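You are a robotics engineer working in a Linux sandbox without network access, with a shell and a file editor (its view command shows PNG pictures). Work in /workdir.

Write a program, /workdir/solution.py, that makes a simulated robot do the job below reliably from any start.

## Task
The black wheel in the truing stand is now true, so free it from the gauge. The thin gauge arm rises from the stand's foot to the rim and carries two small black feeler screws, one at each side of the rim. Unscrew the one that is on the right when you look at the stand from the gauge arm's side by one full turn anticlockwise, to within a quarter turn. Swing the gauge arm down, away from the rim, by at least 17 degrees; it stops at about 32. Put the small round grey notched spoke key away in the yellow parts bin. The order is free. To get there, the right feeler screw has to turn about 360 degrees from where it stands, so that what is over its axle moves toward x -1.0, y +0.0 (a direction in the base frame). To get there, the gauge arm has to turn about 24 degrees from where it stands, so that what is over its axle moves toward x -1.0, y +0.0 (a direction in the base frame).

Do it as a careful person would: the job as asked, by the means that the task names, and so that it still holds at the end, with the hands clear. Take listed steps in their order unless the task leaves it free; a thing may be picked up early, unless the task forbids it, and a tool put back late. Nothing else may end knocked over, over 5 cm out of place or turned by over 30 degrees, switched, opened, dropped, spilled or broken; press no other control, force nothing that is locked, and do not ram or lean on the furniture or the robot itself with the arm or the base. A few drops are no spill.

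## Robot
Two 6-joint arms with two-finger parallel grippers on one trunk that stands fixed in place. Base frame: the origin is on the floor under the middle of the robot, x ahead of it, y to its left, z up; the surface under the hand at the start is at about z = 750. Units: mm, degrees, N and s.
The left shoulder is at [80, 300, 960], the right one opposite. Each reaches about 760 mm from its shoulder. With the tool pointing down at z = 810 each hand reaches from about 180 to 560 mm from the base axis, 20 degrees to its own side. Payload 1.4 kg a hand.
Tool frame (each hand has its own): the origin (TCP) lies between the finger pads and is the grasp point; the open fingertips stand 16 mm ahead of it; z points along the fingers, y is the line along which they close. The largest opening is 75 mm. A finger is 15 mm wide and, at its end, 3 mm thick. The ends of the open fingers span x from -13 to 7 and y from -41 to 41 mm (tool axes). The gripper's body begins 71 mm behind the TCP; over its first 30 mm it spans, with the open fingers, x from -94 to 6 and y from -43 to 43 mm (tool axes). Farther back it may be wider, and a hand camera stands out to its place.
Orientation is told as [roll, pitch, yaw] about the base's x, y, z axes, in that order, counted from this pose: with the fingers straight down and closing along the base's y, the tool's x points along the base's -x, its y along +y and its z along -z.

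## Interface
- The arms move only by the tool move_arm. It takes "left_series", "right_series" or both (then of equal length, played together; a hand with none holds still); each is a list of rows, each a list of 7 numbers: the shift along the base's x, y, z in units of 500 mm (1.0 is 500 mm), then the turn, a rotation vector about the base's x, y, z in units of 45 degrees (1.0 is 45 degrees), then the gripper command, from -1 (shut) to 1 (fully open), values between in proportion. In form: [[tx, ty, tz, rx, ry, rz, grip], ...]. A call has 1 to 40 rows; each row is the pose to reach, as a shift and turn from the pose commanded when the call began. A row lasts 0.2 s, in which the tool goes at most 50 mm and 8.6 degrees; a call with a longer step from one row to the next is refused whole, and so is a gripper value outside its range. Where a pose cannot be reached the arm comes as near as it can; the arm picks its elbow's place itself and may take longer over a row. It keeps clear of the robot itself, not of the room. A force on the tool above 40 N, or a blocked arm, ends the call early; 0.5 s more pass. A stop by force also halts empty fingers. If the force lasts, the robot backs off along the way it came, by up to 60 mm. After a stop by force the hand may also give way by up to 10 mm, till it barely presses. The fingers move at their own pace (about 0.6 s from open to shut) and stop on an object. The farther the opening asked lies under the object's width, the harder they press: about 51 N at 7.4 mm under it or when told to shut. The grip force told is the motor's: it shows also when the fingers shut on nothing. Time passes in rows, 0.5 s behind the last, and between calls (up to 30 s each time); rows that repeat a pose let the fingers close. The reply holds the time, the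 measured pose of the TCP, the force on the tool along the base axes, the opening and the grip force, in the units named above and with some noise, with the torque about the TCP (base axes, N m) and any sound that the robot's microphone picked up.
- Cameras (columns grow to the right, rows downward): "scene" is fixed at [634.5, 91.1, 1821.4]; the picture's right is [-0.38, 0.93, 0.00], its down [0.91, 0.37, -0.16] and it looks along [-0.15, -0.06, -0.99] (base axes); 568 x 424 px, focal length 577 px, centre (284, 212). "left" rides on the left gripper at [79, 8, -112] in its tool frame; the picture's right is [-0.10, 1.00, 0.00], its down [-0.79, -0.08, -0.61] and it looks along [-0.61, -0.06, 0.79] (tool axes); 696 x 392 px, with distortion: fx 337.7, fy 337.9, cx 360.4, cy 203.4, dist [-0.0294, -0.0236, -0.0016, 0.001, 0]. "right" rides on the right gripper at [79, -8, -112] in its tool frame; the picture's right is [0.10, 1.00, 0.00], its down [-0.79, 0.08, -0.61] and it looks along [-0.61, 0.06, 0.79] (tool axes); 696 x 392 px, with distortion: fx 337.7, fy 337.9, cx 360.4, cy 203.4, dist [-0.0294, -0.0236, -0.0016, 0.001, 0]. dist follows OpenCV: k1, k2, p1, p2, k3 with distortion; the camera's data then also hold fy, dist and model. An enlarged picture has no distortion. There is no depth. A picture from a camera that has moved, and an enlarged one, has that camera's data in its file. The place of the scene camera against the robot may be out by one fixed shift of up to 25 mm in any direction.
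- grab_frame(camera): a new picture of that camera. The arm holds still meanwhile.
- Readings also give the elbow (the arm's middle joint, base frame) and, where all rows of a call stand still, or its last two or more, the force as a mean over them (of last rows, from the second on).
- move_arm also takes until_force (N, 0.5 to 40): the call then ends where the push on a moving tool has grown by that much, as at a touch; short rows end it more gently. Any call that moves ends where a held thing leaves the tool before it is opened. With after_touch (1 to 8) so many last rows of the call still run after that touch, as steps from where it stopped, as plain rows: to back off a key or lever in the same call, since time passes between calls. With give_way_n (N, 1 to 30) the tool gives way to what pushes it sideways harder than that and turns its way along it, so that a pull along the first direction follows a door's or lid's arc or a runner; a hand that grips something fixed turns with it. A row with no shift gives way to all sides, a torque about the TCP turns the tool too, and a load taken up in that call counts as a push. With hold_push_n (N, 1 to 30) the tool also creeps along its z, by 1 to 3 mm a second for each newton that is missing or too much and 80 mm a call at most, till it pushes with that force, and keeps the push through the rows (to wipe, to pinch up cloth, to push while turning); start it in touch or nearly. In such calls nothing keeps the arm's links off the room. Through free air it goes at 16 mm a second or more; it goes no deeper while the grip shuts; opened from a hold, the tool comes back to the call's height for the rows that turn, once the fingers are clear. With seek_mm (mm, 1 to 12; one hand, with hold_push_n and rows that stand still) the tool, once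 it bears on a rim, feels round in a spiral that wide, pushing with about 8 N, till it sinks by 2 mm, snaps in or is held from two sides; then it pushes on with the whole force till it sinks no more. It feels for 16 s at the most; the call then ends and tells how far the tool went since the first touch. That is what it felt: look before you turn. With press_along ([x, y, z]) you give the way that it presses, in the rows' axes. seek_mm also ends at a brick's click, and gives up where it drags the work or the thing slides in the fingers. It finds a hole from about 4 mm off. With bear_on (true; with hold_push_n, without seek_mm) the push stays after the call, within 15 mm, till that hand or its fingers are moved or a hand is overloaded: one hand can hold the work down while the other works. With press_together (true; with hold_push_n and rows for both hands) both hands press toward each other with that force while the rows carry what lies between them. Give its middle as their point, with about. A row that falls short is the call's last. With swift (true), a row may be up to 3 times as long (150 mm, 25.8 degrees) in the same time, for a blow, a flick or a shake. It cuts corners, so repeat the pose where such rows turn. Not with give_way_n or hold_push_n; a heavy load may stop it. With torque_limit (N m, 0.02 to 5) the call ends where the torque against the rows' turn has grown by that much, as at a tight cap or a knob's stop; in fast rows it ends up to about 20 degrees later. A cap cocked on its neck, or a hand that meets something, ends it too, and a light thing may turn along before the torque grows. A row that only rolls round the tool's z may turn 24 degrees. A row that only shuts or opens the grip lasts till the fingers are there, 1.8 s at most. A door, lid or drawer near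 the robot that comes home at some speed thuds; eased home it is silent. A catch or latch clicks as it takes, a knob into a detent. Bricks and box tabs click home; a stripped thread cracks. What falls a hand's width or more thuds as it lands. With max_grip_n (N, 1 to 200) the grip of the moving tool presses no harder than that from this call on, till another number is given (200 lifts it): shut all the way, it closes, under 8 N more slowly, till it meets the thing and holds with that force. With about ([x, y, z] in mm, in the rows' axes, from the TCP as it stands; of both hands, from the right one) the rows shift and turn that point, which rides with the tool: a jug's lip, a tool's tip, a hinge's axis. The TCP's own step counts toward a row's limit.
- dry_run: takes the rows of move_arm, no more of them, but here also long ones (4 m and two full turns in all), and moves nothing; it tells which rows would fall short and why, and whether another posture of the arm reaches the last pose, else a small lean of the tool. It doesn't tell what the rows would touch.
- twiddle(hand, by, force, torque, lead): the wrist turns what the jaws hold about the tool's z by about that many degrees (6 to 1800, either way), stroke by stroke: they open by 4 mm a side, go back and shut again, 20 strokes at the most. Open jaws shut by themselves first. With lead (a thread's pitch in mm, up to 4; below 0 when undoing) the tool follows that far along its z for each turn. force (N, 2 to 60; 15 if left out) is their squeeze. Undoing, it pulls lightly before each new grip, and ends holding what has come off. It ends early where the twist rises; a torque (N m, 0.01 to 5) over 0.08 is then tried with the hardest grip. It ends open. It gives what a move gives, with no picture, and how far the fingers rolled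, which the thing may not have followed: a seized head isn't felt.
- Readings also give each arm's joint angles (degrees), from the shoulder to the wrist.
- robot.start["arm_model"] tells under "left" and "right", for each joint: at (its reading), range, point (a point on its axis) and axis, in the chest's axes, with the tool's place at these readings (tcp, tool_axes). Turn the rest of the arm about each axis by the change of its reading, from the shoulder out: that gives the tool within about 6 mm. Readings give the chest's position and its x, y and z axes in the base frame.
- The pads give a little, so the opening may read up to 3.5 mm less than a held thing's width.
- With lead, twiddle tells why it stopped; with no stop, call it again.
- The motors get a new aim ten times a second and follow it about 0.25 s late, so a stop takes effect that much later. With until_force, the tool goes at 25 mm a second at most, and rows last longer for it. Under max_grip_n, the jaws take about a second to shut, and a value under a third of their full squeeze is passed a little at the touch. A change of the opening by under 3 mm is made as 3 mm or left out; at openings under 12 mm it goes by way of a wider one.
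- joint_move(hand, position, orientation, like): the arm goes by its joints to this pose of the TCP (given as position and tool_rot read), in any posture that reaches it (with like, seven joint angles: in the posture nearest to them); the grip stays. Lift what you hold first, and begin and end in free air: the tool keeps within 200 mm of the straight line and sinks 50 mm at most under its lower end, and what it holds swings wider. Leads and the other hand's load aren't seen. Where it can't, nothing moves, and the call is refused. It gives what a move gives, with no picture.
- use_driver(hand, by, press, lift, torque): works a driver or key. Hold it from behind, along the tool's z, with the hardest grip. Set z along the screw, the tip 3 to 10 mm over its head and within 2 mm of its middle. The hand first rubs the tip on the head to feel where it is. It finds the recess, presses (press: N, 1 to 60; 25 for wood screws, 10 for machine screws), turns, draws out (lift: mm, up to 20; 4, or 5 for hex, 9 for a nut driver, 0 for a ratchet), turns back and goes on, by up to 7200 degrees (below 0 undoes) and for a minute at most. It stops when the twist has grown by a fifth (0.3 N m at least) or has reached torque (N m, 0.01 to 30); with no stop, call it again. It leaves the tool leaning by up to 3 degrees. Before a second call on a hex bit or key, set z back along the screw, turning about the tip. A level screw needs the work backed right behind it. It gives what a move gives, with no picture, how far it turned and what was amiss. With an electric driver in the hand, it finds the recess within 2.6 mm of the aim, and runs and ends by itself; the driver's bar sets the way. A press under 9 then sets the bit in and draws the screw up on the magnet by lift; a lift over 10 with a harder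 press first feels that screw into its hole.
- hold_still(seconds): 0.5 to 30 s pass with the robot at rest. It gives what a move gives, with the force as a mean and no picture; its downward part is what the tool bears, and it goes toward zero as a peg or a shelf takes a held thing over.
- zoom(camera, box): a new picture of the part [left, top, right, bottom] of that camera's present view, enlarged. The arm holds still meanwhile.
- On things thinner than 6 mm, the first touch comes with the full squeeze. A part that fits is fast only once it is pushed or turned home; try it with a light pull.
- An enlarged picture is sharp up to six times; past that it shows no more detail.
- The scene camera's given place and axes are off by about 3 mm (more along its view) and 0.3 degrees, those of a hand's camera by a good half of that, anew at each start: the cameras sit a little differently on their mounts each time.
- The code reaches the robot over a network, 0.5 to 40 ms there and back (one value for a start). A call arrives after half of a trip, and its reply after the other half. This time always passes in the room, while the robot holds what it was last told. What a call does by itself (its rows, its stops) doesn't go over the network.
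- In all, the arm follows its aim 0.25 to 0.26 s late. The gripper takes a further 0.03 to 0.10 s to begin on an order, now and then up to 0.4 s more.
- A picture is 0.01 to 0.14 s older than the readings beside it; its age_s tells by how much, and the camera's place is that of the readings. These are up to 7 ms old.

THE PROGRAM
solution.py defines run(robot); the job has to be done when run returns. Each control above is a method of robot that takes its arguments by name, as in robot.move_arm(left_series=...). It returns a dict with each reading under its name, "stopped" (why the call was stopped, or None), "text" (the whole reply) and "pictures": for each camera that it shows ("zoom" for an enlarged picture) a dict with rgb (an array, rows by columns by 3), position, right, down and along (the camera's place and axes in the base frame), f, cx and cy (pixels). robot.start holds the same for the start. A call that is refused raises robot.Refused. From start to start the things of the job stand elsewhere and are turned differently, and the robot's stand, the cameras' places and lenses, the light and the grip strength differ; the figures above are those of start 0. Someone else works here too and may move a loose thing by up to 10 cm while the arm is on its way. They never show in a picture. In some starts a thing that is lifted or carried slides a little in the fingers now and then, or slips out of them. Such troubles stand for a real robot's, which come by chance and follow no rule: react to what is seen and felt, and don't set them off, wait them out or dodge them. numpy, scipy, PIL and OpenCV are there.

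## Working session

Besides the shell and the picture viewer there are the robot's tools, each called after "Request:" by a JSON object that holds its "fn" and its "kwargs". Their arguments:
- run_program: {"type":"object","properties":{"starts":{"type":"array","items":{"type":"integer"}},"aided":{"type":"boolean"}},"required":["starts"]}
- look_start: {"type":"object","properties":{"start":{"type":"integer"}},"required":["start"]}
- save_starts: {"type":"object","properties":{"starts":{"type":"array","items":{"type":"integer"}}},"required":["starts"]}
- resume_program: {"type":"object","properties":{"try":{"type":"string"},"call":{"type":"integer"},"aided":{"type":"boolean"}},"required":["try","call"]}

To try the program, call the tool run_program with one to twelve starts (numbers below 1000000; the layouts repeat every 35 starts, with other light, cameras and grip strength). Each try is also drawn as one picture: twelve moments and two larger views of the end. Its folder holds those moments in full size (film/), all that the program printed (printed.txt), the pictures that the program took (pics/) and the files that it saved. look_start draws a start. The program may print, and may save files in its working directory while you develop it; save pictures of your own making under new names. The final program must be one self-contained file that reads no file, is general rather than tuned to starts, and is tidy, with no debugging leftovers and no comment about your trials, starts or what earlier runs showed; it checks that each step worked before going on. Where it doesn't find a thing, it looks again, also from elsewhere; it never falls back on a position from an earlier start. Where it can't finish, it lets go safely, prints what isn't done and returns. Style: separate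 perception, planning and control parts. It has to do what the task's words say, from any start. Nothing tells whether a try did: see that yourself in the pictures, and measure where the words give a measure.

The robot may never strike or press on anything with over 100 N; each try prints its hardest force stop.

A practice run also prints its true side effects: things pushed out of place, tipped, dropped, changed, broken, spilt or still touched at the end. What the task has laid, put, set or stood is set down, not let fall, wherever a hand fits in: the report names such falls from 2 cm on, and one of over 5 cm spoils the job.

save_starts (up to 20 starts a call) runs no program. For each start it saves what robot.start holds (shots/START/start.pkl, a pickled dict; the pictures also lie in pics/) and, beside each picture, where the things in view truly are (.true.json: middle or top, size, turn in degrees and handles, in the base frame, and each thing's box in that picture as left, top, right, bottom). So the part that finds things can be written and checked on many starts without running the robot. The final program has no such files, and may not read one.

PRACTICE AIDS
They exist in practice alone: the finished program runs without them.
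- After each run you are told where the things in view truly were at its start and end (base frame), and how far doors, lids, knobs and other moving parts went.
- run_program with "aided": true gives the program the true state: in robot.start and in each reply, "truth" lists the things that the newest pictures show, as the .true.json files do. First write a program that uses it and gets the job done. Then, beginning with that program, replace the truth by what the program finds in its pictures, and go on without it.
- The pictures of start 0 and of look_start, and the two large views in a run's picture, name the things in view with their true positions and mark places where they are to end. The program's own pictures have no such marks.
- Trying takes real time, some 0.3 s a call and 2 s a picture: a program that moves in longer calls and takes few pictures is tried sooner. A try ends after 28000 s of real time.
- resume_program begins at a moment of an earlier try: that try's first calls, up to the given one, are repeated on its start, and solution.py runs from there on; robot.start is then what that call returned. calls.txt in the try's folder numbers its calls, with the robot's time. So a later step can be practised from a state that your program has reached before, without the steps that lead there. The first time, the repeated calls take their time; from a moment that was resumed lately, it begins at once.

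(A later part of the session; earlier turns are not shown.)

Request:
{"fn": "run_program", "kwargs": {"starts": [68,56,47,103,91,89,90,102,74,93]}}

```text
start 68: the program ran to its end; ended at 196 s after 149 calls; force stops 0; side effects: none; picture: runs/020_start68/film.png
truly, at the start (base frame, mm): right feeler screw middle [564.0, -57.0, 1020.0], turned to -0.0 degrees (shut 2160.0, open -1440.0); gauge arm middle [637.0, 3.0, 916.0], turned to 0.5 degrees (shut 0.0, open 32.0); round spoke key middle [498.0, 80.0, 753.0], turned -133.0 degrees; yellow parts bin middle [507.0, 292.0, 812.0], turned -67.0 degrees; axle washer middle [512.0, 281.0, 755.0], turned -67.0 degrees; axle washer middle [535.0, 317.0, 755.0], turned -67.0 degrees; axle washer middle [553.0, 349.0, 755.0], turned -67.0 degrees; axle washer middle [565.0, 284.0, 755.0], turned -67.0 degrees; thick cardboard core middle [699.0, -260.0, 787.0], turned -90.0 degrees; narrow clear bag middle [644.0, 126.0, 772.0]; spoke nipple middle [559.0, -571.0, 818.0], turned to 0.0 degrees (shut 720.0, open -900.0); left feeler screw middle [563.0, 37.0, 1025.0], turned to 0.0 degrees (shut 2160.0, open -1440.0); spoke nipple middle [563.0, -615.0, 819.0], turned to 0.0 degrees (shut 720.0, open -900.0); spoke nipple middle [602.0, -6.0, 981.0], turned to -15.0 degrees (shut 720.0, open -900.0); spoke nipple middle [577.0, -655.0, 826.0], turned to 0.0 degrees (shut 720.0, open -900.0); black seat pin middle [788.0, -288.0, 760.0], turned 136.0 degrees
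truly, at the end (base frame, mm): right feeler screw middle [507.0, -53.0, 941.0], turned to -368.5 degrees (shut 2160.0, open -1440.0); gauge arm middle [614.0, 6.0, 872.0], turned to 22.6 degrees (shut 0.0, open 32.0); round spoke key middle [445.0, 265.0, 757.0], turned 29.0 degrees; yellow parts bin middle [507.0, 292.0, 812.0], turned -67.0 degrees
truly, parts that move: right feeler screw turns from 2160 (shut) to -1440 (open) degrees: -0 at the start, -368.5 to 0.5 on the way, -368.5 at the end; gauge arm turns from 0 (shut) to 32 (open) degrees: 0.5 at the start, 0.4 to 23 on the way, 22.6 at the end; spoke nipple turns from 720 (shut) to -900 (open) degrees: 0 at the start, 0 to 0 on the way, 0 at the end; left feeler screw turns from 2160 (shut) to -1440 (open) degrees: 0 at the start, 0 to 0 on the way, 0 at the end; spoke nipple turns from 720 (shut) to -900 (open) degrees: 0 at the start, 0 to 0 on the way, 0 at the end; spoke nipple turns from 720 (shut) to -900 (open) degrees: -15 at the start, -15 to -15 on the way, -15 at the end; spoke nipple turns from 720 (shut) to -900 (open) degrees: 0 at the start, 0 to 0 on the way, 0 at the end; spoke nipple turns from 720 (shut) to -900 (open) degrees: 0 at the start, 0 to 0 on the way, 0 at the end
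pics 45 cpu 22 []

start 56: the program ran to its end; ended at 206 s after 150 calls; force stops 0; side effects: none; picture: runs/020_start56/film.png
truly, at the start (base frame, mm): gauge arm middle [637.0, 3.0, 916.0], turned to 0.5 degrees (shut 0.0, open 32.0); round spoke key middle [487.0, 110.0, 753.0], turned -35.0 degrees; yellow parts bin middle [509.0, 289.0, 812.0], turned 65.0 degrees; axle washer middle [472.0, 293.0, 755.0], turned 65.0 degrees; axle washer middle [477.0, 338.0, 755.0], turned 65.0 degrees; axle washer middle [514.0, 300.0, 755.0], turned 65.0 degrees; thick cardboard core middle [699.0, -260.0, 787.0], turned -90.0 degrees; spoke nipple middle [559.0, -571.0, 818.0], turned to 0.0 degrees (shut 720.0, open -900.0); spoke nipple middle [563.0, -615.0, 819.0], turned to 0.0 degrees (shut 720.0, open -900.0); spoke nipple middle [602.0, -6.0, 981.0], turned to -15.0 degrees (shut 720.0, open -900.0); spoke nipple middle [632.0, -8.0, 950.0], turned to -190.0 degrees (shut 720.0, open -900.0); left feeler screw middle [563.0, 37.0, 1025.0], turned to 0.0 degrees (shut 2160.0, open -1440.0); narrow clear bag middle [644.0, 126.0, 772.0]; black seat pin middle [788.0, -288.0, 760.0], turned 136.0 degrees; right handwheel middle [757.0, -151.0, 1092.0], turned to -0.0 degrees (shut 2160.0, open -3240.0); spoke nipple middle [599.0, -692.0, 827.0], turned to 0.0 degrees (shut 720.0, open -900.0)
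truly, at the end (base frame, mm): right feeler screw middle [506.0, -53.0, 941.0], turned to -355.8 degrees (shut 2160.0, open -1440.0); gauge arm middle [614.0, 6.0, 872.0], turned to 22.5 degrees (shut 0.0, open 32.0); round spoke key middle [505.0, 311.0, 759.0], turned -33.0 degrees; yellow parts bin middle [509.0, 289.0, 812.0], turned 65.0 degrees
truly, parts that move: gauge arm turns from 0 (shut) to 32 (open) degrees: 0.5 at the start, 0.5 to 22.5 on the way, 22.5 at the end; spoke nipple turns from 720 (shut) to -900 (open) degrees: 0 at the start, 0 to 0 on the way, 0 at the end; spoke nipple turns from 720 (shut) to -900 (open) degrees: 0 at the start, 0 to 0 on the way, 0 at the end; spoke nipple turns from 720 (shut) to -900 (open) degrees: -15 at the start, -15 to -15 on the way, -15 at the end; spoke nipple turns from 720 (shut) to -900 (open) degrees: -190 at the start, -190 to -190 on the way, -190 at the end; left feeler screw turns from 2160 (shut) to -1440 (open) degrees: 0 at the start, 0 to 0 on the way, 0 at the end; right handwheel turns from 2160 (shut) to -3240 (open) degrees: -0 at the start, -0 to -0 on the way, -0 at the end; spoke nipple turns from 720 (shut) to -900 (open) degrees: 0 at the start, 0 to 0 on the way, 0 at the end
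pics 50 cpu 39 []

start 47: the program ran to its end; ended at 188 s after 142 calls; force stops 0; side effects: none; picture: runs/020_start47/film.png
truly, at the start (base frame, mm): right feeler screw middle [664.0, -7.0, 1020.0], turned to -0.0 degrees (shut 2160.0, open -1440.0); gauge arm middle [737.0, 53.0, 916.0], turned to 0.5 degrees (shut 0.0, open 32.0); round spoke key middle [493.0, 147.0, 753.0], turned 17.0 degrees; yellow parts bin middle [589.0, 290.0, 812.0], turned -88.0 degrees; axle washer middle [589.0, 278.0, 755.0], turned -88.0 degrees; axle washer middle [624.0, 303.0, 755.0], turned -88.0 degrees; axle washer middle [640.0, 262.0, 755.0], turned -88.0 degrees; axle washer middle [653.0, 327.0, 755.0], turned -88.0 degrees; left feeler screw middle [663.0, 87.0, 1025.0], turned to 0.0 degrees (shut 2160.0, open -1440.0); narrow clear bag middle [744.0, 176.0, 772.0]; spoke nipple middle [702.0, 44.0, 981.0], turned to -15.0 degrees (shut 720.0, open -900.0); thick cardboard core middle [799.0, -210.0, 787.0], turned -90.0 degrees
truly, at the end (base frame, mm): right feeler screw middle [603.0, -5.0, 938.0], turned to -361.5 degrees (shut 2160.0, open -1440.0); gauge arm middle [712.0, 54.0, 871.0], turned to 23.4 degrees (shut 0.0, open 32.0); round spoke key middle [521.0, 287.0, 757.0], turned 61.0 degrees; yellow parts bin middle [589.0, 290.0, 812.0], turned -88.0 degrees
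truly, parts that move: right feeler screw turns from 2160 (shut) to -1440 (open) degrees: -0 at the start, -361.5 to 0.2 on the way, -361.5 at the end; gauge arm turns from 0 (shut) to 32 (open) degrees: 0.5 at the start, 0.5 to 23.5 on the way, 23.4 at the end; left feeler screw turns from 2160 (shut) to -1440 (open) degrees: 0 at the start, 0 to 0 on the way, 0 at the end; spoke nipple turns from 720 (shut) to -900 (open) degrees: -15 at the start, -15 to -15 on the way, -15 at the end; spoke nipple turns from 720 (shut) to -900 (open) degrees: -15 at the start, -15 to -15 on the way, -15 at the end; spoke nipple turns from 720 (shut) to -900 (open) degrees: 0 at the start, 0 to 0 on the way, 0 at the end; spoke nipple turns from 720 (shut) to -900 (open) degrees: 0 at the start, 0 to 0 on the way, 0 at the end; spoke nipple turns from 720 (shut) to -900 (open) degrees: 0 at the start, 0 to 0 on the way, 0 at the end
pics 45 cpu 25 []

start 103: the program ran to its end; ended at 201 s after 155 calls; force stops 0; side effects: none; picture: runs/020_start103/film.png
truly, at the start (base frame, mm): right feeler screw middle [564.0, -57.0, 1020.0], turned to -0.0 degrees (shut 2160.0, open -1440.0); gauge arm middle [637.0, 3.0, 916.0], turned to 0.5 degrees (shut 0.0, open 32.0); round spoke key middle [498.0, 80.0, 753.0], turned -133.0 degrees; yellow parts bin middle [507.0, 292.0, 812.0], turned -67.0 degrees; axle washer middle [512.0, 281.0, 755.0], turned -67.0 degrees; axle washer middle [535.0, 317.0, 755.0], turned -67.0 degrees; axle washer middle [553.0, 349.0, 755.0], turned -67.0 degrees; axle washer middle [565.0, 284.0, 755.0], turned -67.0 degrees; thick cardboard core middle [699.0, -260.0, 787.0], turned -90.0 degrees; narrow clear bag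 middle [644.0, 126.0, 772.0]; spoke nipple middle [559.0, -571.0, 818.0], turned to 0.0 degrees (shut 720.0, open -900.0); left feeler screw middle [563.0, 37.0, 1025.0], turned to 0.0 degrees (shut 2160.0, open -1440.0); spoke nipple middle [563.0, -615.0, 819.0], turned to 0.0 degrees (shut 720.0, open -900.0); spoke nipple middle [602.0, -6.0, 981.0], turned to -15.0 degrees (shut 720.0, open -900.0); spoke nipple middle [632.0, -8.0, 950.0], turned to -190.0 degrees (shut 720.0, open -900.0); spoke nipple middle [577.0, -655.0, 826.0], turned to 0.0 degrees (shut 720.0, open -900.0)
truly, at the end (base frame, mm): right feeler screw middle [506.0, -54.0, 939.0], turned to -365.5 degrees (shut 2160.0, open -1440.0); gauge arm middle [614.0, 6.0, 871.0], turned to 23.1 degrees (shut 0.0, open 32.0); round spoke key middle [450.0, 269.0, 757.0], turned 26.0 degrees; yellow parts bin middle [507.0, 292.0, 812.0], turned -67.0 degrees
truly, parts that move: right feeler screw turns from 2160 (shut) to -1440 (open) degrees: -0 at the start, -365.6 to 0.4 on the way, -365.5 at the end; gauge arm turns from 0 (shut) to 32 (open) degrees: 0.5 at the start, 0.4 to 23.2 on the way, 23.1 at the end; spoke nipple turns from 720 (shut) to -900 (open) degrees: 0 at the start, 0 to 0 on the way, 0 at the end; left feeler screw turns from 2160 (shut) to -1440 (open) degrees: 0 at the start, 0 to 0 on the way, 0 at the end; spoke nipple turns from 720 (shut) to -900 (open) degrees: 0 at the start, 0 to 0 on the way, 0 at the end; spoke nipple turns from 720 (shut) to -900 (open) degrees: -15 at the start, -15 to -15 on the way, -15 at the end; spoke nipple turns from 720 (shut) to -900 (open) degrees: -190 at the start, -190 to -190 on the way, -190 at the end; spoke nipple turns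 from 720 (shut) to -900 (open) degrees: 0 at the start, 0 to 0 on the way, 0 at the end
pics 45 cpu 22 []

start 91: the program ran to its end; ended at 205 s after 151 calls; force stops 0; side effects: none; picture: runs/020_start91/film.png
truly, at the start (base frame, mm): right feeler screw middle [564.0, -57.0, 1020.0], turned to -0.0 degrees (shut 2160.0, open -1440.0); gauge arm middle [637.0, 3.0, 916.0], turned to 0.5 degrees (shut 0.0, open 32.0); round spoke key middle [487.0, 110.0, 753.0], turned -35.0 degrees; yellow parts bin middle [509.0, 289.0, 812.0], turned 65.0 degrees; axle washer middle [477.0, 338.0, 755.0], turned 65.0 degrees; thick cardboard core middle [699.0, -260.0, 787.0], turned -90.0 degrees; spoke nipple middle [563.0, -615.0, 819.0], turned to 0.0 degrees (shut 720.0, open -900.0); spoke nipple middle [602.0, -6.0, 981.0], turned to -15.0 degrees (shut 720.0, open -900.0); spoke nipple middle [632.0, -8.0, 950.0], turned to -190.0 degrees (shut 720.0, open -900.0); left feeler screw middle [563.0, 37.0, 1025.0], turned to 0.0 degrees (shut 2160.0, open -1440.0); narrow clear bag middle [644.0, 126.0, 772.0]; spoke nipple middle [668.0, -4.0, 926.0], turned to -55.0 degrees (shut 720.0, open -900.0); black seat pin middle [788.0, -288.0, 760.0], turned 136.0 degrees; right handwheel middle [757.0, -151.0, 1092.0], turned to -0.0 degrees (shut 2160.0, open -3240.0); spoke nipple middle [599.0, -692.0, 827.0], turned to 0.0 degrees (shut 720.0, open -900.0); spare bronze wheel middle [752.0, -574.0, 825.0], turned -78.0 degrees
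truly, at the end (base frame, mm): right feeler screw middle [506.0, -53.0, 939.0], turned to -356.0 degrees (shut 2160.0, open -1440.0); gauge arm middle [614.0, 6.0, 871.0], turned to 23.0 degrees (shut 0.0, open 32.0); round spoke key middle [535.0, 266.0, 757.0], turned 75.0 degrees; yellow parts bin middle [509.0, 289.0, 812.0], turned 65.0 degrees
truly, parts that move: right feeler screw turns from 2160 (shut) to -1440 (open) degrees: -0 at the start, -356.1 to 0.3 on the way, -356 at the end; gauge arm turns from 0 (shut) to 32 (open) degrees: 0.5 at the start, 0.5 to 23 on the way, 23 at the end; spoke nipple turns from 720 (shut) to -900 (open) degrees: 0 at the start, 0 to 0 on the way, 0 at the end; spoke nipple turns from 720 (shut) to -900 (open) degrees: -15 at the start, -15 to -15 on the way, -15 at the end; spoke nipple turns from 720 (shut) to -900 (open) degrees: -190 at the start, -190 to -190 on the way, -190 at the end; left feeler screw turns from 2160 (shut) to -1440 (open) degrees: 0 at the start, 0 to 0 on the way, 0 at the end; spoke nipple turns from 720 (shut) to -900 (open) degrees: -55 at the start, -55 to -55 on the way, -55 at the end; right handwheel turns from 2160 (shut) to -3240 (open) degrees: -0 at the start, -0 to -0 on the way, -0 at the end
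pics 45 cpu 31 []

start 89: the program ran to its end; ended at 185 s after 144 calls; force stops 0; side effects: none; picture: runs/020_start89/film.png
truly, at the start (base frame, mm): right feeler screw middle [614.0, -57.0, 1020.0], turned to -0.0 degrees (shut 2160.0, open -1440.0); gauge arm middle [687.0, 3.0, 916.0], turned to 0.5 degrees (shut 0.0, open 32.0); round spoke key middle [551.0, 81.0, 753.0], turned 45.0 degrees; yellow parts bin middle [580.0, 280.0, 812.0], turned -90.0 degrees; axle washer middle [580.0, 268.0, 755.0], turned -90.0 degrees; axle washer middle [615.0, 292.0, 755.0], turned -90.0 degrees; axle washer middle [630.0, 250.0, 755.0], turned -90.0 degrees; axle washer middle [645.0, 315.0, 755.0], turned -90.0 degrees; narrow clear bag middle [694.0, 126.0, 772.0]; thick cardboard core middle [749.0, -260.0, 787.0], turned -90.0 degrees; left feeler screw middle [613.0, 37.0, 1025.0], turned to 0.0 degrees (shut 2160.0, open -1440.0); spoke nipple middle [652.0, -6.0, 981.0], turned to -15.0 degrees (shut 720.0, open -900.0); spoke nipple middle [682.0, -8.0, 950.0], turned to -190.0 degrees (shut 720.0, open -900.0)
truly, at the end (base frame, mm): right feeler screw middle [554.0, -53.0, 931.0], turned to -354.4 degrees (shut 2160.0, open -1440.0); gauge arm middle [664.0, 6.0, 867.0], turned to 25.1 degrees (shut 0.0, open 32.0); round spoke key middle [515.0, 286.0, 757.0], turned 62.0 degrees; yellow parts bin middle [580.0, 280.0, 812.0], turned -90.0 degrees
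truly, parts that move: right feeler screw turns from 2160 (shut) to -1440 (open) degrees: -0 at the start, -354.4 to 0.8 on the way, -354.4 at the end; gauge arm turns from 0 (shut) to 32 (open) degrees: 0.5 at the start, 0.5 to 25.1 on the way, 25.1 at the end; left feeler screw turns from 2160 (shut) to -1440 (open) degrees: 0 at the start, 0 to 0 on the way, 0 at the end; spoke nipple turns from 720 (shut) to -900 (open) degrees: -15 at the start, -15 to -15 on the way, -15 at the end; spoke nipple turns from 720 (shut) to -900 (open) degrees: -190 at the start, -190 to -190 on the way, -190 at the end; spoke nipple turns from 720 (shut) to -900 (open) degrees: 0 at the start, 0 to 0 on the way, 0 at the end; spoke nipple turns from 720 (shut) to -900 (open) degrees: 0 at the start, 0 to 0 on the way, 0 at the end; spoke nipple turns from 720 (shut) to -900 (open) degrees: 0 at the start, 0 to 0 on the way, 0 at the end
pics 45 cpu 22 []

start 90: the program ran to its end; ended at 188 s after 143 calls; force stops 0; side effects: none; picture: runs/020_start90/film.png
truly, at the start (base frame, mm): right feeler screw middle [614.0, -57.0, 1020.0], turned to -0.0 degrees (shut 2160.0, open -1440.0); gauge arm middle [687.0, 3.0, 916.0], turned to 0.5 degrees (shut 0.0, open 32.0); round spoke key middle [555.0, 145.0, 753.0], turned 21.0 degrees; yellow parts bin middle [570.0, 293.0, 812.0], turned -82.0 degrees; axle washer middle [572.0, 281.0, 755.0], turned -82.0 degrees; axle washer middle [603.0, 310.0, 755.0], turned -82.0 degrees; axle washer middle [624.0, 270.0, 755.0], turned -82.0 degrees; axle washer middle [630.0, 336.0, 755.0], turned -82.0 degrees; narrow clear bag middle [694.0, 126.0, 772.0]; thick cardboard core middle [749.0, -260.0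, 787.0], turned -90.0 degrees; left feeler screw middle [613.0, 37.0, 1025.0], turned to 0.0 degrees (shut 2160.0, open -1440.0)
truly, at the end (base frame, mm): right feeler screw middle [557.0, -52.0, 942.0], turned to -359.1 degrees (shut 2160.0, open -1440.0); gauge arm middle [665.0, 6.0, 873.0], turned to 22.4 degrees (shut 0.0, open 32.0); round spoke key middle [508.0, 286.0, 757.0], turned 159.0 degrees; yellow parts bin middle [570.0, 293.0, 812.0], turned -82.0 degrees
truly, parts that move: right feeler screw turns from 2160 (shut) to -1440 (open) degrees: -0 at the start, -359.1 to 0.2 on the way, -359.1 at the end; gauge arm turns from 0 (shut) to 32 (open) degrees: 0.5 at the start, 0.5 to 22.4 on the way, 22.4 at the end; left feeler screw turns from 2160 (shut) to -1440 (open) degrees: 0 at the start, 0 to 0 on the way, 0 at the end; spoke nipple turns from 720 (shut) to -900 (open) degrees: 0 at the start, 0 to 0 on the way, 0 at the end; spoke nipple turns from 720 (shut) to -900 (open) degrees: 0 at the start, 0 to 0 on the way, 0 at the end; spoke nipple turns from 720 (shut) to -900 (open) degrees: 0 at the start, 0 to 0 on the way, 0 at the end; spoke nipple turns from 720 (shut) to -900 (open) degrees: 0 at the start, 0 to 0 on the way, 0 at the end; spoke nipple turns from 720 (shut) to -900 (open) degrees: 0 at the start, 0 to 0 on the way, 0 at the end
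pics 45 cpu 22 []

start 102: the program ran to its end; ended at 200 s after 155 calls; force stops 0; side effects: none; picture: runs/020_start102/film.png
truly, at the start (base frame, mm): right feeler screw middle [614.0, -57.0, 1020.0], turned to -0.0 degrees (shut 2160.0, open -1440.0); gauge arm middle [687.0, 3.0, 916.0], turned to 0.5 degrees (shut 0.0, open 32.0); round spoke key middle [560.0, 79.0, 753.0], turned 92.0 degrees; yellow parts bin middle [580.0, 280.0, 812.0], turned -90.0 degrees; axle washer middle [580.0, 268.0, 755.0], turned -90.0 degrees; axle washer middle [615.0, 292.0, 755.0], turned -90.0 degrees; axle washer middle [630.0, 250.0, 755.0], turned -90.0 degrees; axle washer middle [645.0, 315.0, 755.0], turned -90.0 degrees; narrow clear bag middle [694.0, 126.0, 772.0]; thick cardboard core middle [749.0, -260.0, 787.0], turned -90.0 degrees; left feeler screw middle [613.0, 37.0, 1025.0], turned to 0.0 degrees (shut 2160.0, open -1440.0); spoke nipple middle [652.0, -6.0, 981.0], turned to -15.0 degrees (shut 720.0, open -900.0); spoke nipple middle [682.0, -8.0, 950.0], turned to -190.0 degrees (shut 720.0, open -900.0)
truly, at the end (base frame, mm): right feeler screw middle [554.0, -54.0, 934.0], turned to -354.6 degrees (shut 2160.0, open -1440.0); gauge arm middle [664.0, 5.0, 868.0], turned to 24.4 degrees (shut 0.0, open 32.0); round spoke key middle [516.0, 278.0, 757.0], turned 121.0 degrees; yellow parts bin middle [580.0, 280.0, 812.0], turned -90.0 degrees
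truly, parts that move: right feeler screw turns from 2160 (shut) to -1440 (open) degrees: -0 at the start, -354.6 to 1.8 on the way, -354.6 at the end; gauge arm turns from 0 (shut) to 32 (open) degrees: 0.5 at the start, 0.5 to 24.4 on the way, 24.4 at the end; left feeler screw turns from 2160 (shut) to -1440 (open) degrees: 0 at the start, 0 to 0 on the way, 0 at the end; spoke nipple turns from 720 (shut) to -900 (open) degrees: -15 at the start, -15 to -15 on the way, -15 at the end; spoke nipple turns from 720 (shut) to -900 (open) degrees: -190 at the start, -190 to -190 on the way, -190 at the end; spoke nipple turns from 720 (shut) to -900 (open) degrees: 0 at the start, 0 to 0 on the way, 0 at the end; spoke nipple turns from 720 (shut) to -900 (open) degrees: 0 at the start, 0 to 0 on the way, 0 at the end; spoke nipple turns from 720 (shut) to -900 (open) degrees: 0 at the start, 0 to 0 on the way, 0 at the end
pics 50 cpu 31 []

start 74: the program ran to its end; ended at 250 s after 191 calls; force stops 0; side effects: none; picture: runs/020_start74/film.png
truly, at the start (base frame, mm): right feeler screw middle [664.0, -57.0, 1020.0], turned to -0.0 degrees (shut 2160.0, open -1440.0); gauge arm middle [737.0, 3.0, 916.0], turned to 0.5 degrees (shut 0.0, open 32.0); round spoke key middle [556.0, 140.0, 753.0], turned 83.0 degrees; yellow parts bin middle [651.0, 309.0, 812.0], turned -2.0 degrees; axle washer middle [618.0, 375.0, 755.0], turned -2.0 degrees; axle washer middle [640.0, 344.0, 755.0], turned -2.0 degrees; axle washer middle [663.0, 309.0, 755.0], turned -2.0 degrees; axle washer middle [682.0, 358.0, 755.0], turned -2.0 degrees; left feeler screw middle [663.0, 37.0, 1025.0], turned to 0.0 degrees (shut 2160.0, open -1440.0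); narrow clear bag middle [744.0, 126.0, 772.0]; thick cardboard core middle [799.0, -260.0, 787.0], turned -90.0 degrees; spoke nipple middle [702.0, -6.0, 981.0], turned to -15.0 degrees (shut 720.0, open -900.0)
truly, at the end (base frame, mm): right feeler screw middle [603.0, -55.0, 936.0], turned to -358.2 degrees (shut 2160.0, open -1440.0); gauge arm middle [713.0, 4.0, 870.0], turned to 23.8 degrees (shut 0.0, open 32.0); round spoke key middle [680.0, 260.0, 757.0], turned -98.0 degrees; yellow parts bin middle [651.0, 309.0, 812.0], turned -2.0 degrees
truly, parts that move: right feeler screw turns from 2160 (shut) to -1440 (open) degrees: -0 at the start, -358.2 to 2.8 on the way, -358.2 at the end; gauge arm turns from 0 (shut) to 32 (open) degrees: 0.5 at the start, 0.5 to 23.9 on the way, 23.8 at the end; left feeler screw turns from 2160 (shut) to -1440 (open) degrees: 0 at the start, 0 to 0 on the way, 0 at the end; spoke nipple turns from 720 (shut) to -900 (open) degrees: -15 at the start, -15 to -15 on the way, -15 at the end; spoke nipple turns from 720 (shut) to -900 (open) degrees: 0 at the start, 0 to 0 on the way, 0 at the end; spoke nipple turns from 720 (shut) to -900 (open) degrees: 0 at the start, 0 to 0 on the way, 0 at the end; spoke nipple turns from 720 (shut) to -900 (open) degrees: -15 at the start, -15 to -15 on the way, -15 at the end; left handwheel turns from 540 (shut) to -5400 (open) degrees: 0 at the start, 0 to 0 on the way, 0 at the end
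pics 64 cpu 34 ['EXC attempt Trouble("the key didn\'t come up with the fingers")']

start 93: the program ran to its end; ended at 210 s after 145 calls; force stops 0; side effects: none; picture: runs/020_start93/film.png
truly, at the start (base frame, mm): right feeler screw middle [714.0, -57.0, 1020.0], turned to -0.0 degrees (shut 2160.0, open -1440.0); gauge arm middle [787.0, 3.0, 916.0], turned to 0.5 degrees (shut 0.0, open 32.0); round spoke key middle [589.0, 82.0, 753.0], turned -108.0 degrees; yellow parts bin middle [641.0, 297.0, 812.0], turned -8.0 degrees; axle washer middle [615.0, 366.0, 755.0], turned -8.0 degrees; axle washer middle [634.0, 333.0, 755.0], turned -8.0 degrees; axle washer middle [653.0, 295.0, 755.0], turned -8.0 degrees; axle washer middle [678.0, 342.0, 755.0], turned -8.0 degrees; left feeler screw middle [713.0, 37.0, 1025.0], turned to 0.0 degrees (shut 2160.0, open -1440.0); narrow clear bag middle [794.0, 126.0, 772.0]
truly, at the end (base frame, mm): right feeler screw middle [659.0, -52.0, 940.0], turned to -367.3 degrees (shut 2160.0, open -1440.0); gauge arm middle [767.0, 7.0, 872.0], turned to 22.8 degrees (shut 0.0, open 32.0); round spoke key middle [663.0, 240.0, 757.0], turned -22.0 degrees; yellow parts bin middle [641.0, 297.0, 812.0], turned -8.0 degrees
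truly, parts that move: right feeler screw turns from 2160 (shut) to -1440 (open) degrees: -0 at the start, -367.3 to 1.4 on the way, -367.3 at the end; gauge arm turns from 0 (shut) to 32 (open) degrees: 0.5 at the start, 0.5 to 22.8 on the way, 22.8 at the end; left feeler screw turns from 2160 (shut) to -1440 (open) degrees: 0 at the start, 0 to 0 on the way, 0 at the end; spoke nipple turns from 720 (shut) to -900 (open) degrees: 0 at the start, 0 to 0 on the way, 0 at the end; spoke nipple turns from 720 (shut) to -900 (open) degrees: 0 at the start, 0 to 0 on the way, 0 at the end; spoke nipple turns from 720 (shut) to -900 (open) degrees: -15 at the start, -15 to -15 on the way, -15 at the end; left handwheel turns from 540 (shut) to -5400 (open) degrees: 0 at the start, 0 to 0 on the way, 0 at the end; left axle cup slides from 3 (shut) to -30 (open) mm: 0 at the start, 0 to 0 on the way, 0 at the end
pics 45 cpu 40 []
```

```bash
cd /workdir; for s in 74 56 102; do echo == $s; sed -n '1,/DONE Key/p' runs/020_start$s/log.txt | grep -E "key 0.[6-9]|EXC|reach| bin |correct|touch|opening 0|skew|settled" | cut -c1-170 | head -42; done
```

```text
== 74
   2 #6 bin 0.990 [659.9 306.9 747.3] yaw -2.0 d [ 0.7  1.  -2.7] rot [ -0.    0.2 180. ]
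   2 #13 key 0.94 [564.6 135.1 756. ] d [ 0.1 -0.9  6. ] rot [0. 0. 0.]
   3 reach [561.  131.3 766.9] [-132.8  -19.     0. ] top [516.1 148.8 926.9] [-132.8  -20.3    0. ] room 25 margin 13
   3 #15 key 0.95 [554.4 130.3 751.9] d [-1.2  1.1  1.9] rot [-0.9  2.5  0. ]
   3    skew [ 1.7 -2.1 -0. ] anchor [562.  133.1 753.6] in tool [-44.7  40.8 168.6]
   3 correct [-2.5 -2.   0. ]
   3 #17 key 0.95 [560.4 135.6 750.9] d [-0.2 -0.6 -2.7] rot [-1.1 -1.9 -0. ]
   3    skew [ 2.2  0.  -0. ] anchor [557.1 137.6 750.1] in tool [-19.8  20.6 100.1]
   3 #19 key 0.96 [556.8 137.2 749.9] d [-0.2 -0.4 -0.2] rot [-0.3 -1.   0. ]
   3    skew [ 2.2  1.1 -0.1] anchor [556.1 137.4 749.7] in tool [-6.5  8.5 41.1]
   3    settled [-0.3  0.1  1.1]
   3 touch True [549.7 133.9 766.3]
   3 opening 0 -> 33.5 56.5
   3 EXC follow Trouble("the left arm didn't get there: stopped in row 10 (left hand): the held thing left the tool; the commanded pose is now the measured one")
   3 EXC attempt Trouble("the key didn't come up with the fingers")
   4 #21 bin 0.990 [657.3 304.7 747.8] yaw -2.0 d [ 0.8  1.  -2.2] rot [ -0.    0.2 179.9]
   4 #28 key 0.94 [477.5 192.3 754.6] d [-0.  -2.2  4.6] rot [ 0.  0. -0.]
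   5 reach [477.5 192.3 766. ] [-53.5  -0.4   0. ] top [450.1 197.1 926. ] [-53.5   1.1   0. ] room 28 margin 15
   5 #30 key 0.95 [469.6 196.6 751. ] d [-0.4 -0.2  1. ] rot [-0.2  0.3  0. ]
   5    skew [ 2.5  0.8 -0.1] anchor [470.5 197.3 751.1] in tool [ -6.4  16.7 173.9]
   5 correct [-6.9  4.9  0. ]
   5 #32 key 0.94 [471.  198.3 750.2] d [ 0.5 -0.5 -0.9] rot [ 0.2 -0.1  0. ]
   5    skew [ 2.3  0.8 -0.1] anchor [470.9 198.  750.2] in tool [-8.6 11.  98.4]
   5 #34 key 0.96 [471.1 198.  749.7] d [ 0.2 -0.  -0.5] rot [ 0.2 -0.1  0. ]
   5    skew [ 2.   0.8 -0.1] anchor [471.1 197.8 749.7] in tool [-4.8  5.3 39.9]
   5    settled [ 0.3  0.2 -0.3]
   5 touch True [471.2 197.5 764.9]
   5 opening 0 -> 33.7 55.3
  24 reach [676.1 255.  776.3] [ 87.5   8.7 -24. ] top [636.9 267.4 936.3] [ 88.1  10.1 -24.1] room 13 margin 5
  25 #35 bin 0.995 [651.1 311.5 753.6] yaw -3.0 d [0.8 1.8 3.6] rot [-0. -0. -1.]
  25    skew [ 2.1  0.8 -0.1] anchor [651.  311.6 753.6] in tool [-14.7  60.3 176.4]
  25 #36 bin 0.996 [651.3 311.2 754.2] yaw -3.3 d [ 0.3 -0.4  0.6] rot [ 0.1 -0.  -0.3]
  25    skew [ 1.9  0.9 -0.1] anchor [651.2 310.8 754.1] in tool [-10.5  60.1 176.8]
  26 #37 bin 0.996 [651.  307.3 752.7] yaw -3.3 d [-0.1 -3.5 -1.4] rot [-0.3  0.  -0. ]
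  26    skew [ 2.2  0.9 -0.1] anchor [651.1 307.9 752.9] in tool [-19.3  54.4 124.3]
  26 touch True [670.1 256.2 782.4]
  26 #39 key 0.98 [679.9 263.2 759.6] d [ 2.2  1.2 -5.2] rot [1.7 0.1 0. ]
== 56
  10 #11 bin 0.991 [521.  290.7 759.5] yaw 64.6 d [-3.5 -2.   9.5] rot [-0.3 -0.1  0.1]
  10 #14 key 0.93 [499.7 113.  755.7] d [-0.3  1.   5.7] rot [-0. -0. -0.]
  11 reach [496.3 114.7 766.8] [-26.4  13.7   0. ] top [453.  158.3 926.8] [-26.4  13.9  -0. ] room 21 margin 23
  11 #16 key 0.93 [484.6 106.4 752.2] d [-1.5  0.9  2.2] rot [-1.6  0.3  0. ]
  11    skew [ 1.6  0.3 -0. ] anchor [485.4 111.2 751. ] in tool [ -7.3 -31.  181.2]
  11 correct [-14.2  -1.8   0. ]
  11 #18 key 0.94 [485.  110.4 750.5] d [-0.4  0.7 -0.5] rot [0.1 0.2 0. ]
  11    skew [1.5 0.1 0. ] anchor [485.3 110.2 750.7] in tool [ -9.9 -11.6 102.8]
  11 #20 key 0.95 [485.1 109.8 751.2] d [-0.3  1.1  0.5] rot [-0.1 -0.1 -0. ]
  11    skew [1.5 0.2 0. ] anchor [485.  109.8 751.1] in tool [-4.7 -3.8 42.1]
  11    settled [ 0.1  0.2 -0.1]
  11 touch True [480.5 113.3 767.3]
  11 opening 0 -> 33.5 57.5
  20 reach [502.2 307.9 773.4] [-25.6  -7.6  10. ] top [481.2 303.4 933.4] [-27.3   1.7   9.9] room 21 margin 12
  21 #21 bin 0.995 [508.4 291.  749.4] yaw 65.3 d [ 1.7  2.  -0.6] rot [-0.2  0.4  0.7]
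  21    skew [ 1.7 -0.2  0. ] anchor [509.8 291.5 749.6] in tool [-25.  -28.5 181. ]
  22 #22 bin 0.996 [509.6 291.6 749.2] yaw 65.5 d [-0.2  0.1 -0.4] rot [-0.   0.2  0.1]
  22    skew [ 1.7 -0.4  0. ] anchor [510.  291.6 749.3] in tool [-26.7 -31.1 179.7]
  22 #23 bin 0.997 [509.5 290.1 748.8] yaw 65.5 d [-0.5 -1.5 -0.5] rot [-0.1 -0.   0. ]
  22    skew [ 1.8 -0.4  0. ] anchor [509.5 290.2 748.8] in tool [-27.4 -27.  123.3]
  22 touch True [502.5 308.3 779.8]
  22 #25 key 0.84 [505.2 314.8 755.7] d [ 1.3 -2.2 -0.8] rot [-1.7 -3.5 -0. ]
== 102
   9 #11 bin 0.988 [570.  271.7 764.8] yaw -89.9 d [-1.9 -3.5 14.8] rot [  -0.4    0.4 -179.6]
   9 #14 key 0.95 [550.9  71.8 761.5] d [-1.6  1.8 11.5] rot [ 0.  0. -0.]
  10 reach [544.8  75.4 766.8] [-30.6  26.3  -0. ] top [470.6 123.3 926.8] [-30.6  22.4  -0. ] room 23 margin 21
  10 #16 key 0.95 [558.9  74.6 752.5] d [-2.5  1.3  2.5] rot [-0.9  0.1 -0. ]
  10    skew [0.9 0.3 0. ] anchor [559.1  77.5 751.9] in tool [-26.5   3.9 198.5]
  10 correct [8.2 5.7 0. ]
  10 #18 key 0.94 [559.1  76.1 751.6] d [ 0.1  0.1 -0.3] rot [-0.2 -0.1  0. ]
  10    skew [ 1.   0.5 -0. ] anchor [559.   76.4 751.4] in tool [ -9.5  -3.9 109.3]
  10 #20 key 0.95 [559.   75.4 751.3] d [ 0.1  0.6 -0.1] rot [-0.1 -0.2  0. ]
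  10    skew [ 1.   0.7 -0. ] anchor [558.9  75.5 751.2] in tool [-0.7 -2.1 45.8]
  10    settled [-0.3 -0.5  0.5]
  10 touch True [549.7  79.9 768.5]
  10 opening 0 -> 33.2 50.9
  18 reach [509.8 276.6 770.6] [ 1.1  6.6 -0.4] top [484.9 269.7 930.6] [ 1.2  8.3 -0.4] room 21 margin 16
  19 #21 bin 0.992 [578.6 284.  746.7] yaw -89.6 d [ 0.4  6.6 -3.3] rot [0.9 2.  0.3]
  19    skew [ 0.2 -1.4 -0. ] anchor [585.  280.9 749.9] in tool [-64.3  12.  196. ]
  19 #22 bin 0.992 [584.5 280.6 749.2] yaw -89.6 d [-0.5 -0.3 -0.7] rot [-0.1  0.  -0.1]
  19    skew [ 0.3 -1.4 -0. ] anchor [584.5 281.  749.2] in tool [-67.7   7.2 190. ]
  20 #23 bin 0.991 [583.5 280.9 748.3] yaw -89.6 d [-1.1 -0.1 -0.9] rot [-0.3 -0.3  0. ]
  20    skew [ 0.6 -1.1 -0. ] anchor [582.8 281.6 747.8] in tool [-65.7   5.2 135.6]
  20 touch True [510.3 278.1 776.9]
  20 #25 key 0.97 [519.5 277.4 755.3] d [-1.2 -0.   2.7] rot [ 0.1 -1.9  0. ]
```

```bash
cd /workdir; ls; ls dev; wc -l dev/p*.py; cat dev/build.sh
```

```text
dev
pics
runs
shots
solution.py
start0
a.txt
b.txt
ba.pkl
ba.py
ba2.py
brief.sh
build.sh
cases.pkl
dbg.py
devlib.py
e1.py
e10.py
e11.py
e12.py
e13.py
e2.py
e3.py
e4.py
e5.py
e6.py
e7.py
e8.py
e9.py
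edit.py
geo.py
geo2.py
geo3.py
geo4.py
handv.py
kin0.py
lib0.py
m_scene_0.png
m_scene_18.png
m_scene_27.png
m_scene_9.png
mk_cases.py
mont.py
old
p0_head.py
p1_models.py
p2_vision.py
p3_planning.py
p4_control.py
p5_job.py
reach.py
show.py
summ.py
t.png
t2.png
t_adv.py
t_bin0.py
t_bin1.py
t_bin2.py
t_bin3.py
t_bin4.py
t_bin5.py
t_bin6.py
t_cmp.py
t_cue.py
t_end.py
t_feas.py
t_find.py
t_gl.py
t_jit.py
t_key.py
t_plan.py
t_rect.py
t_ret.py
t_st2.py
t_st3.py
t_st4.py
t_st5.py
t_stand.py
t_tr.py
t_wr.py
t_z.py
tile.py
util.py
vis0.py
  161 dev/p0_head.py
  208 dev/p1_models.py
  457 dev/p2_vision.py
  301 dev/p3_planning.py
  158 dev/p4_control.py
  327 dev/p5_job.py
 1612 total
#!/bin/bash
cd /workdir/dev; out=../solution.py; : > $out; first=1
for f in p[0-5]_*.py "$@"; do [ $first = 1 ] || printf '\n\n' >> $out; first=0; python -c "import sys;print(open('$f').read().strip('\n'))" >> $out; done
python -c "import ast;ast.parse(open('/workdir/solution.py').read())"
```

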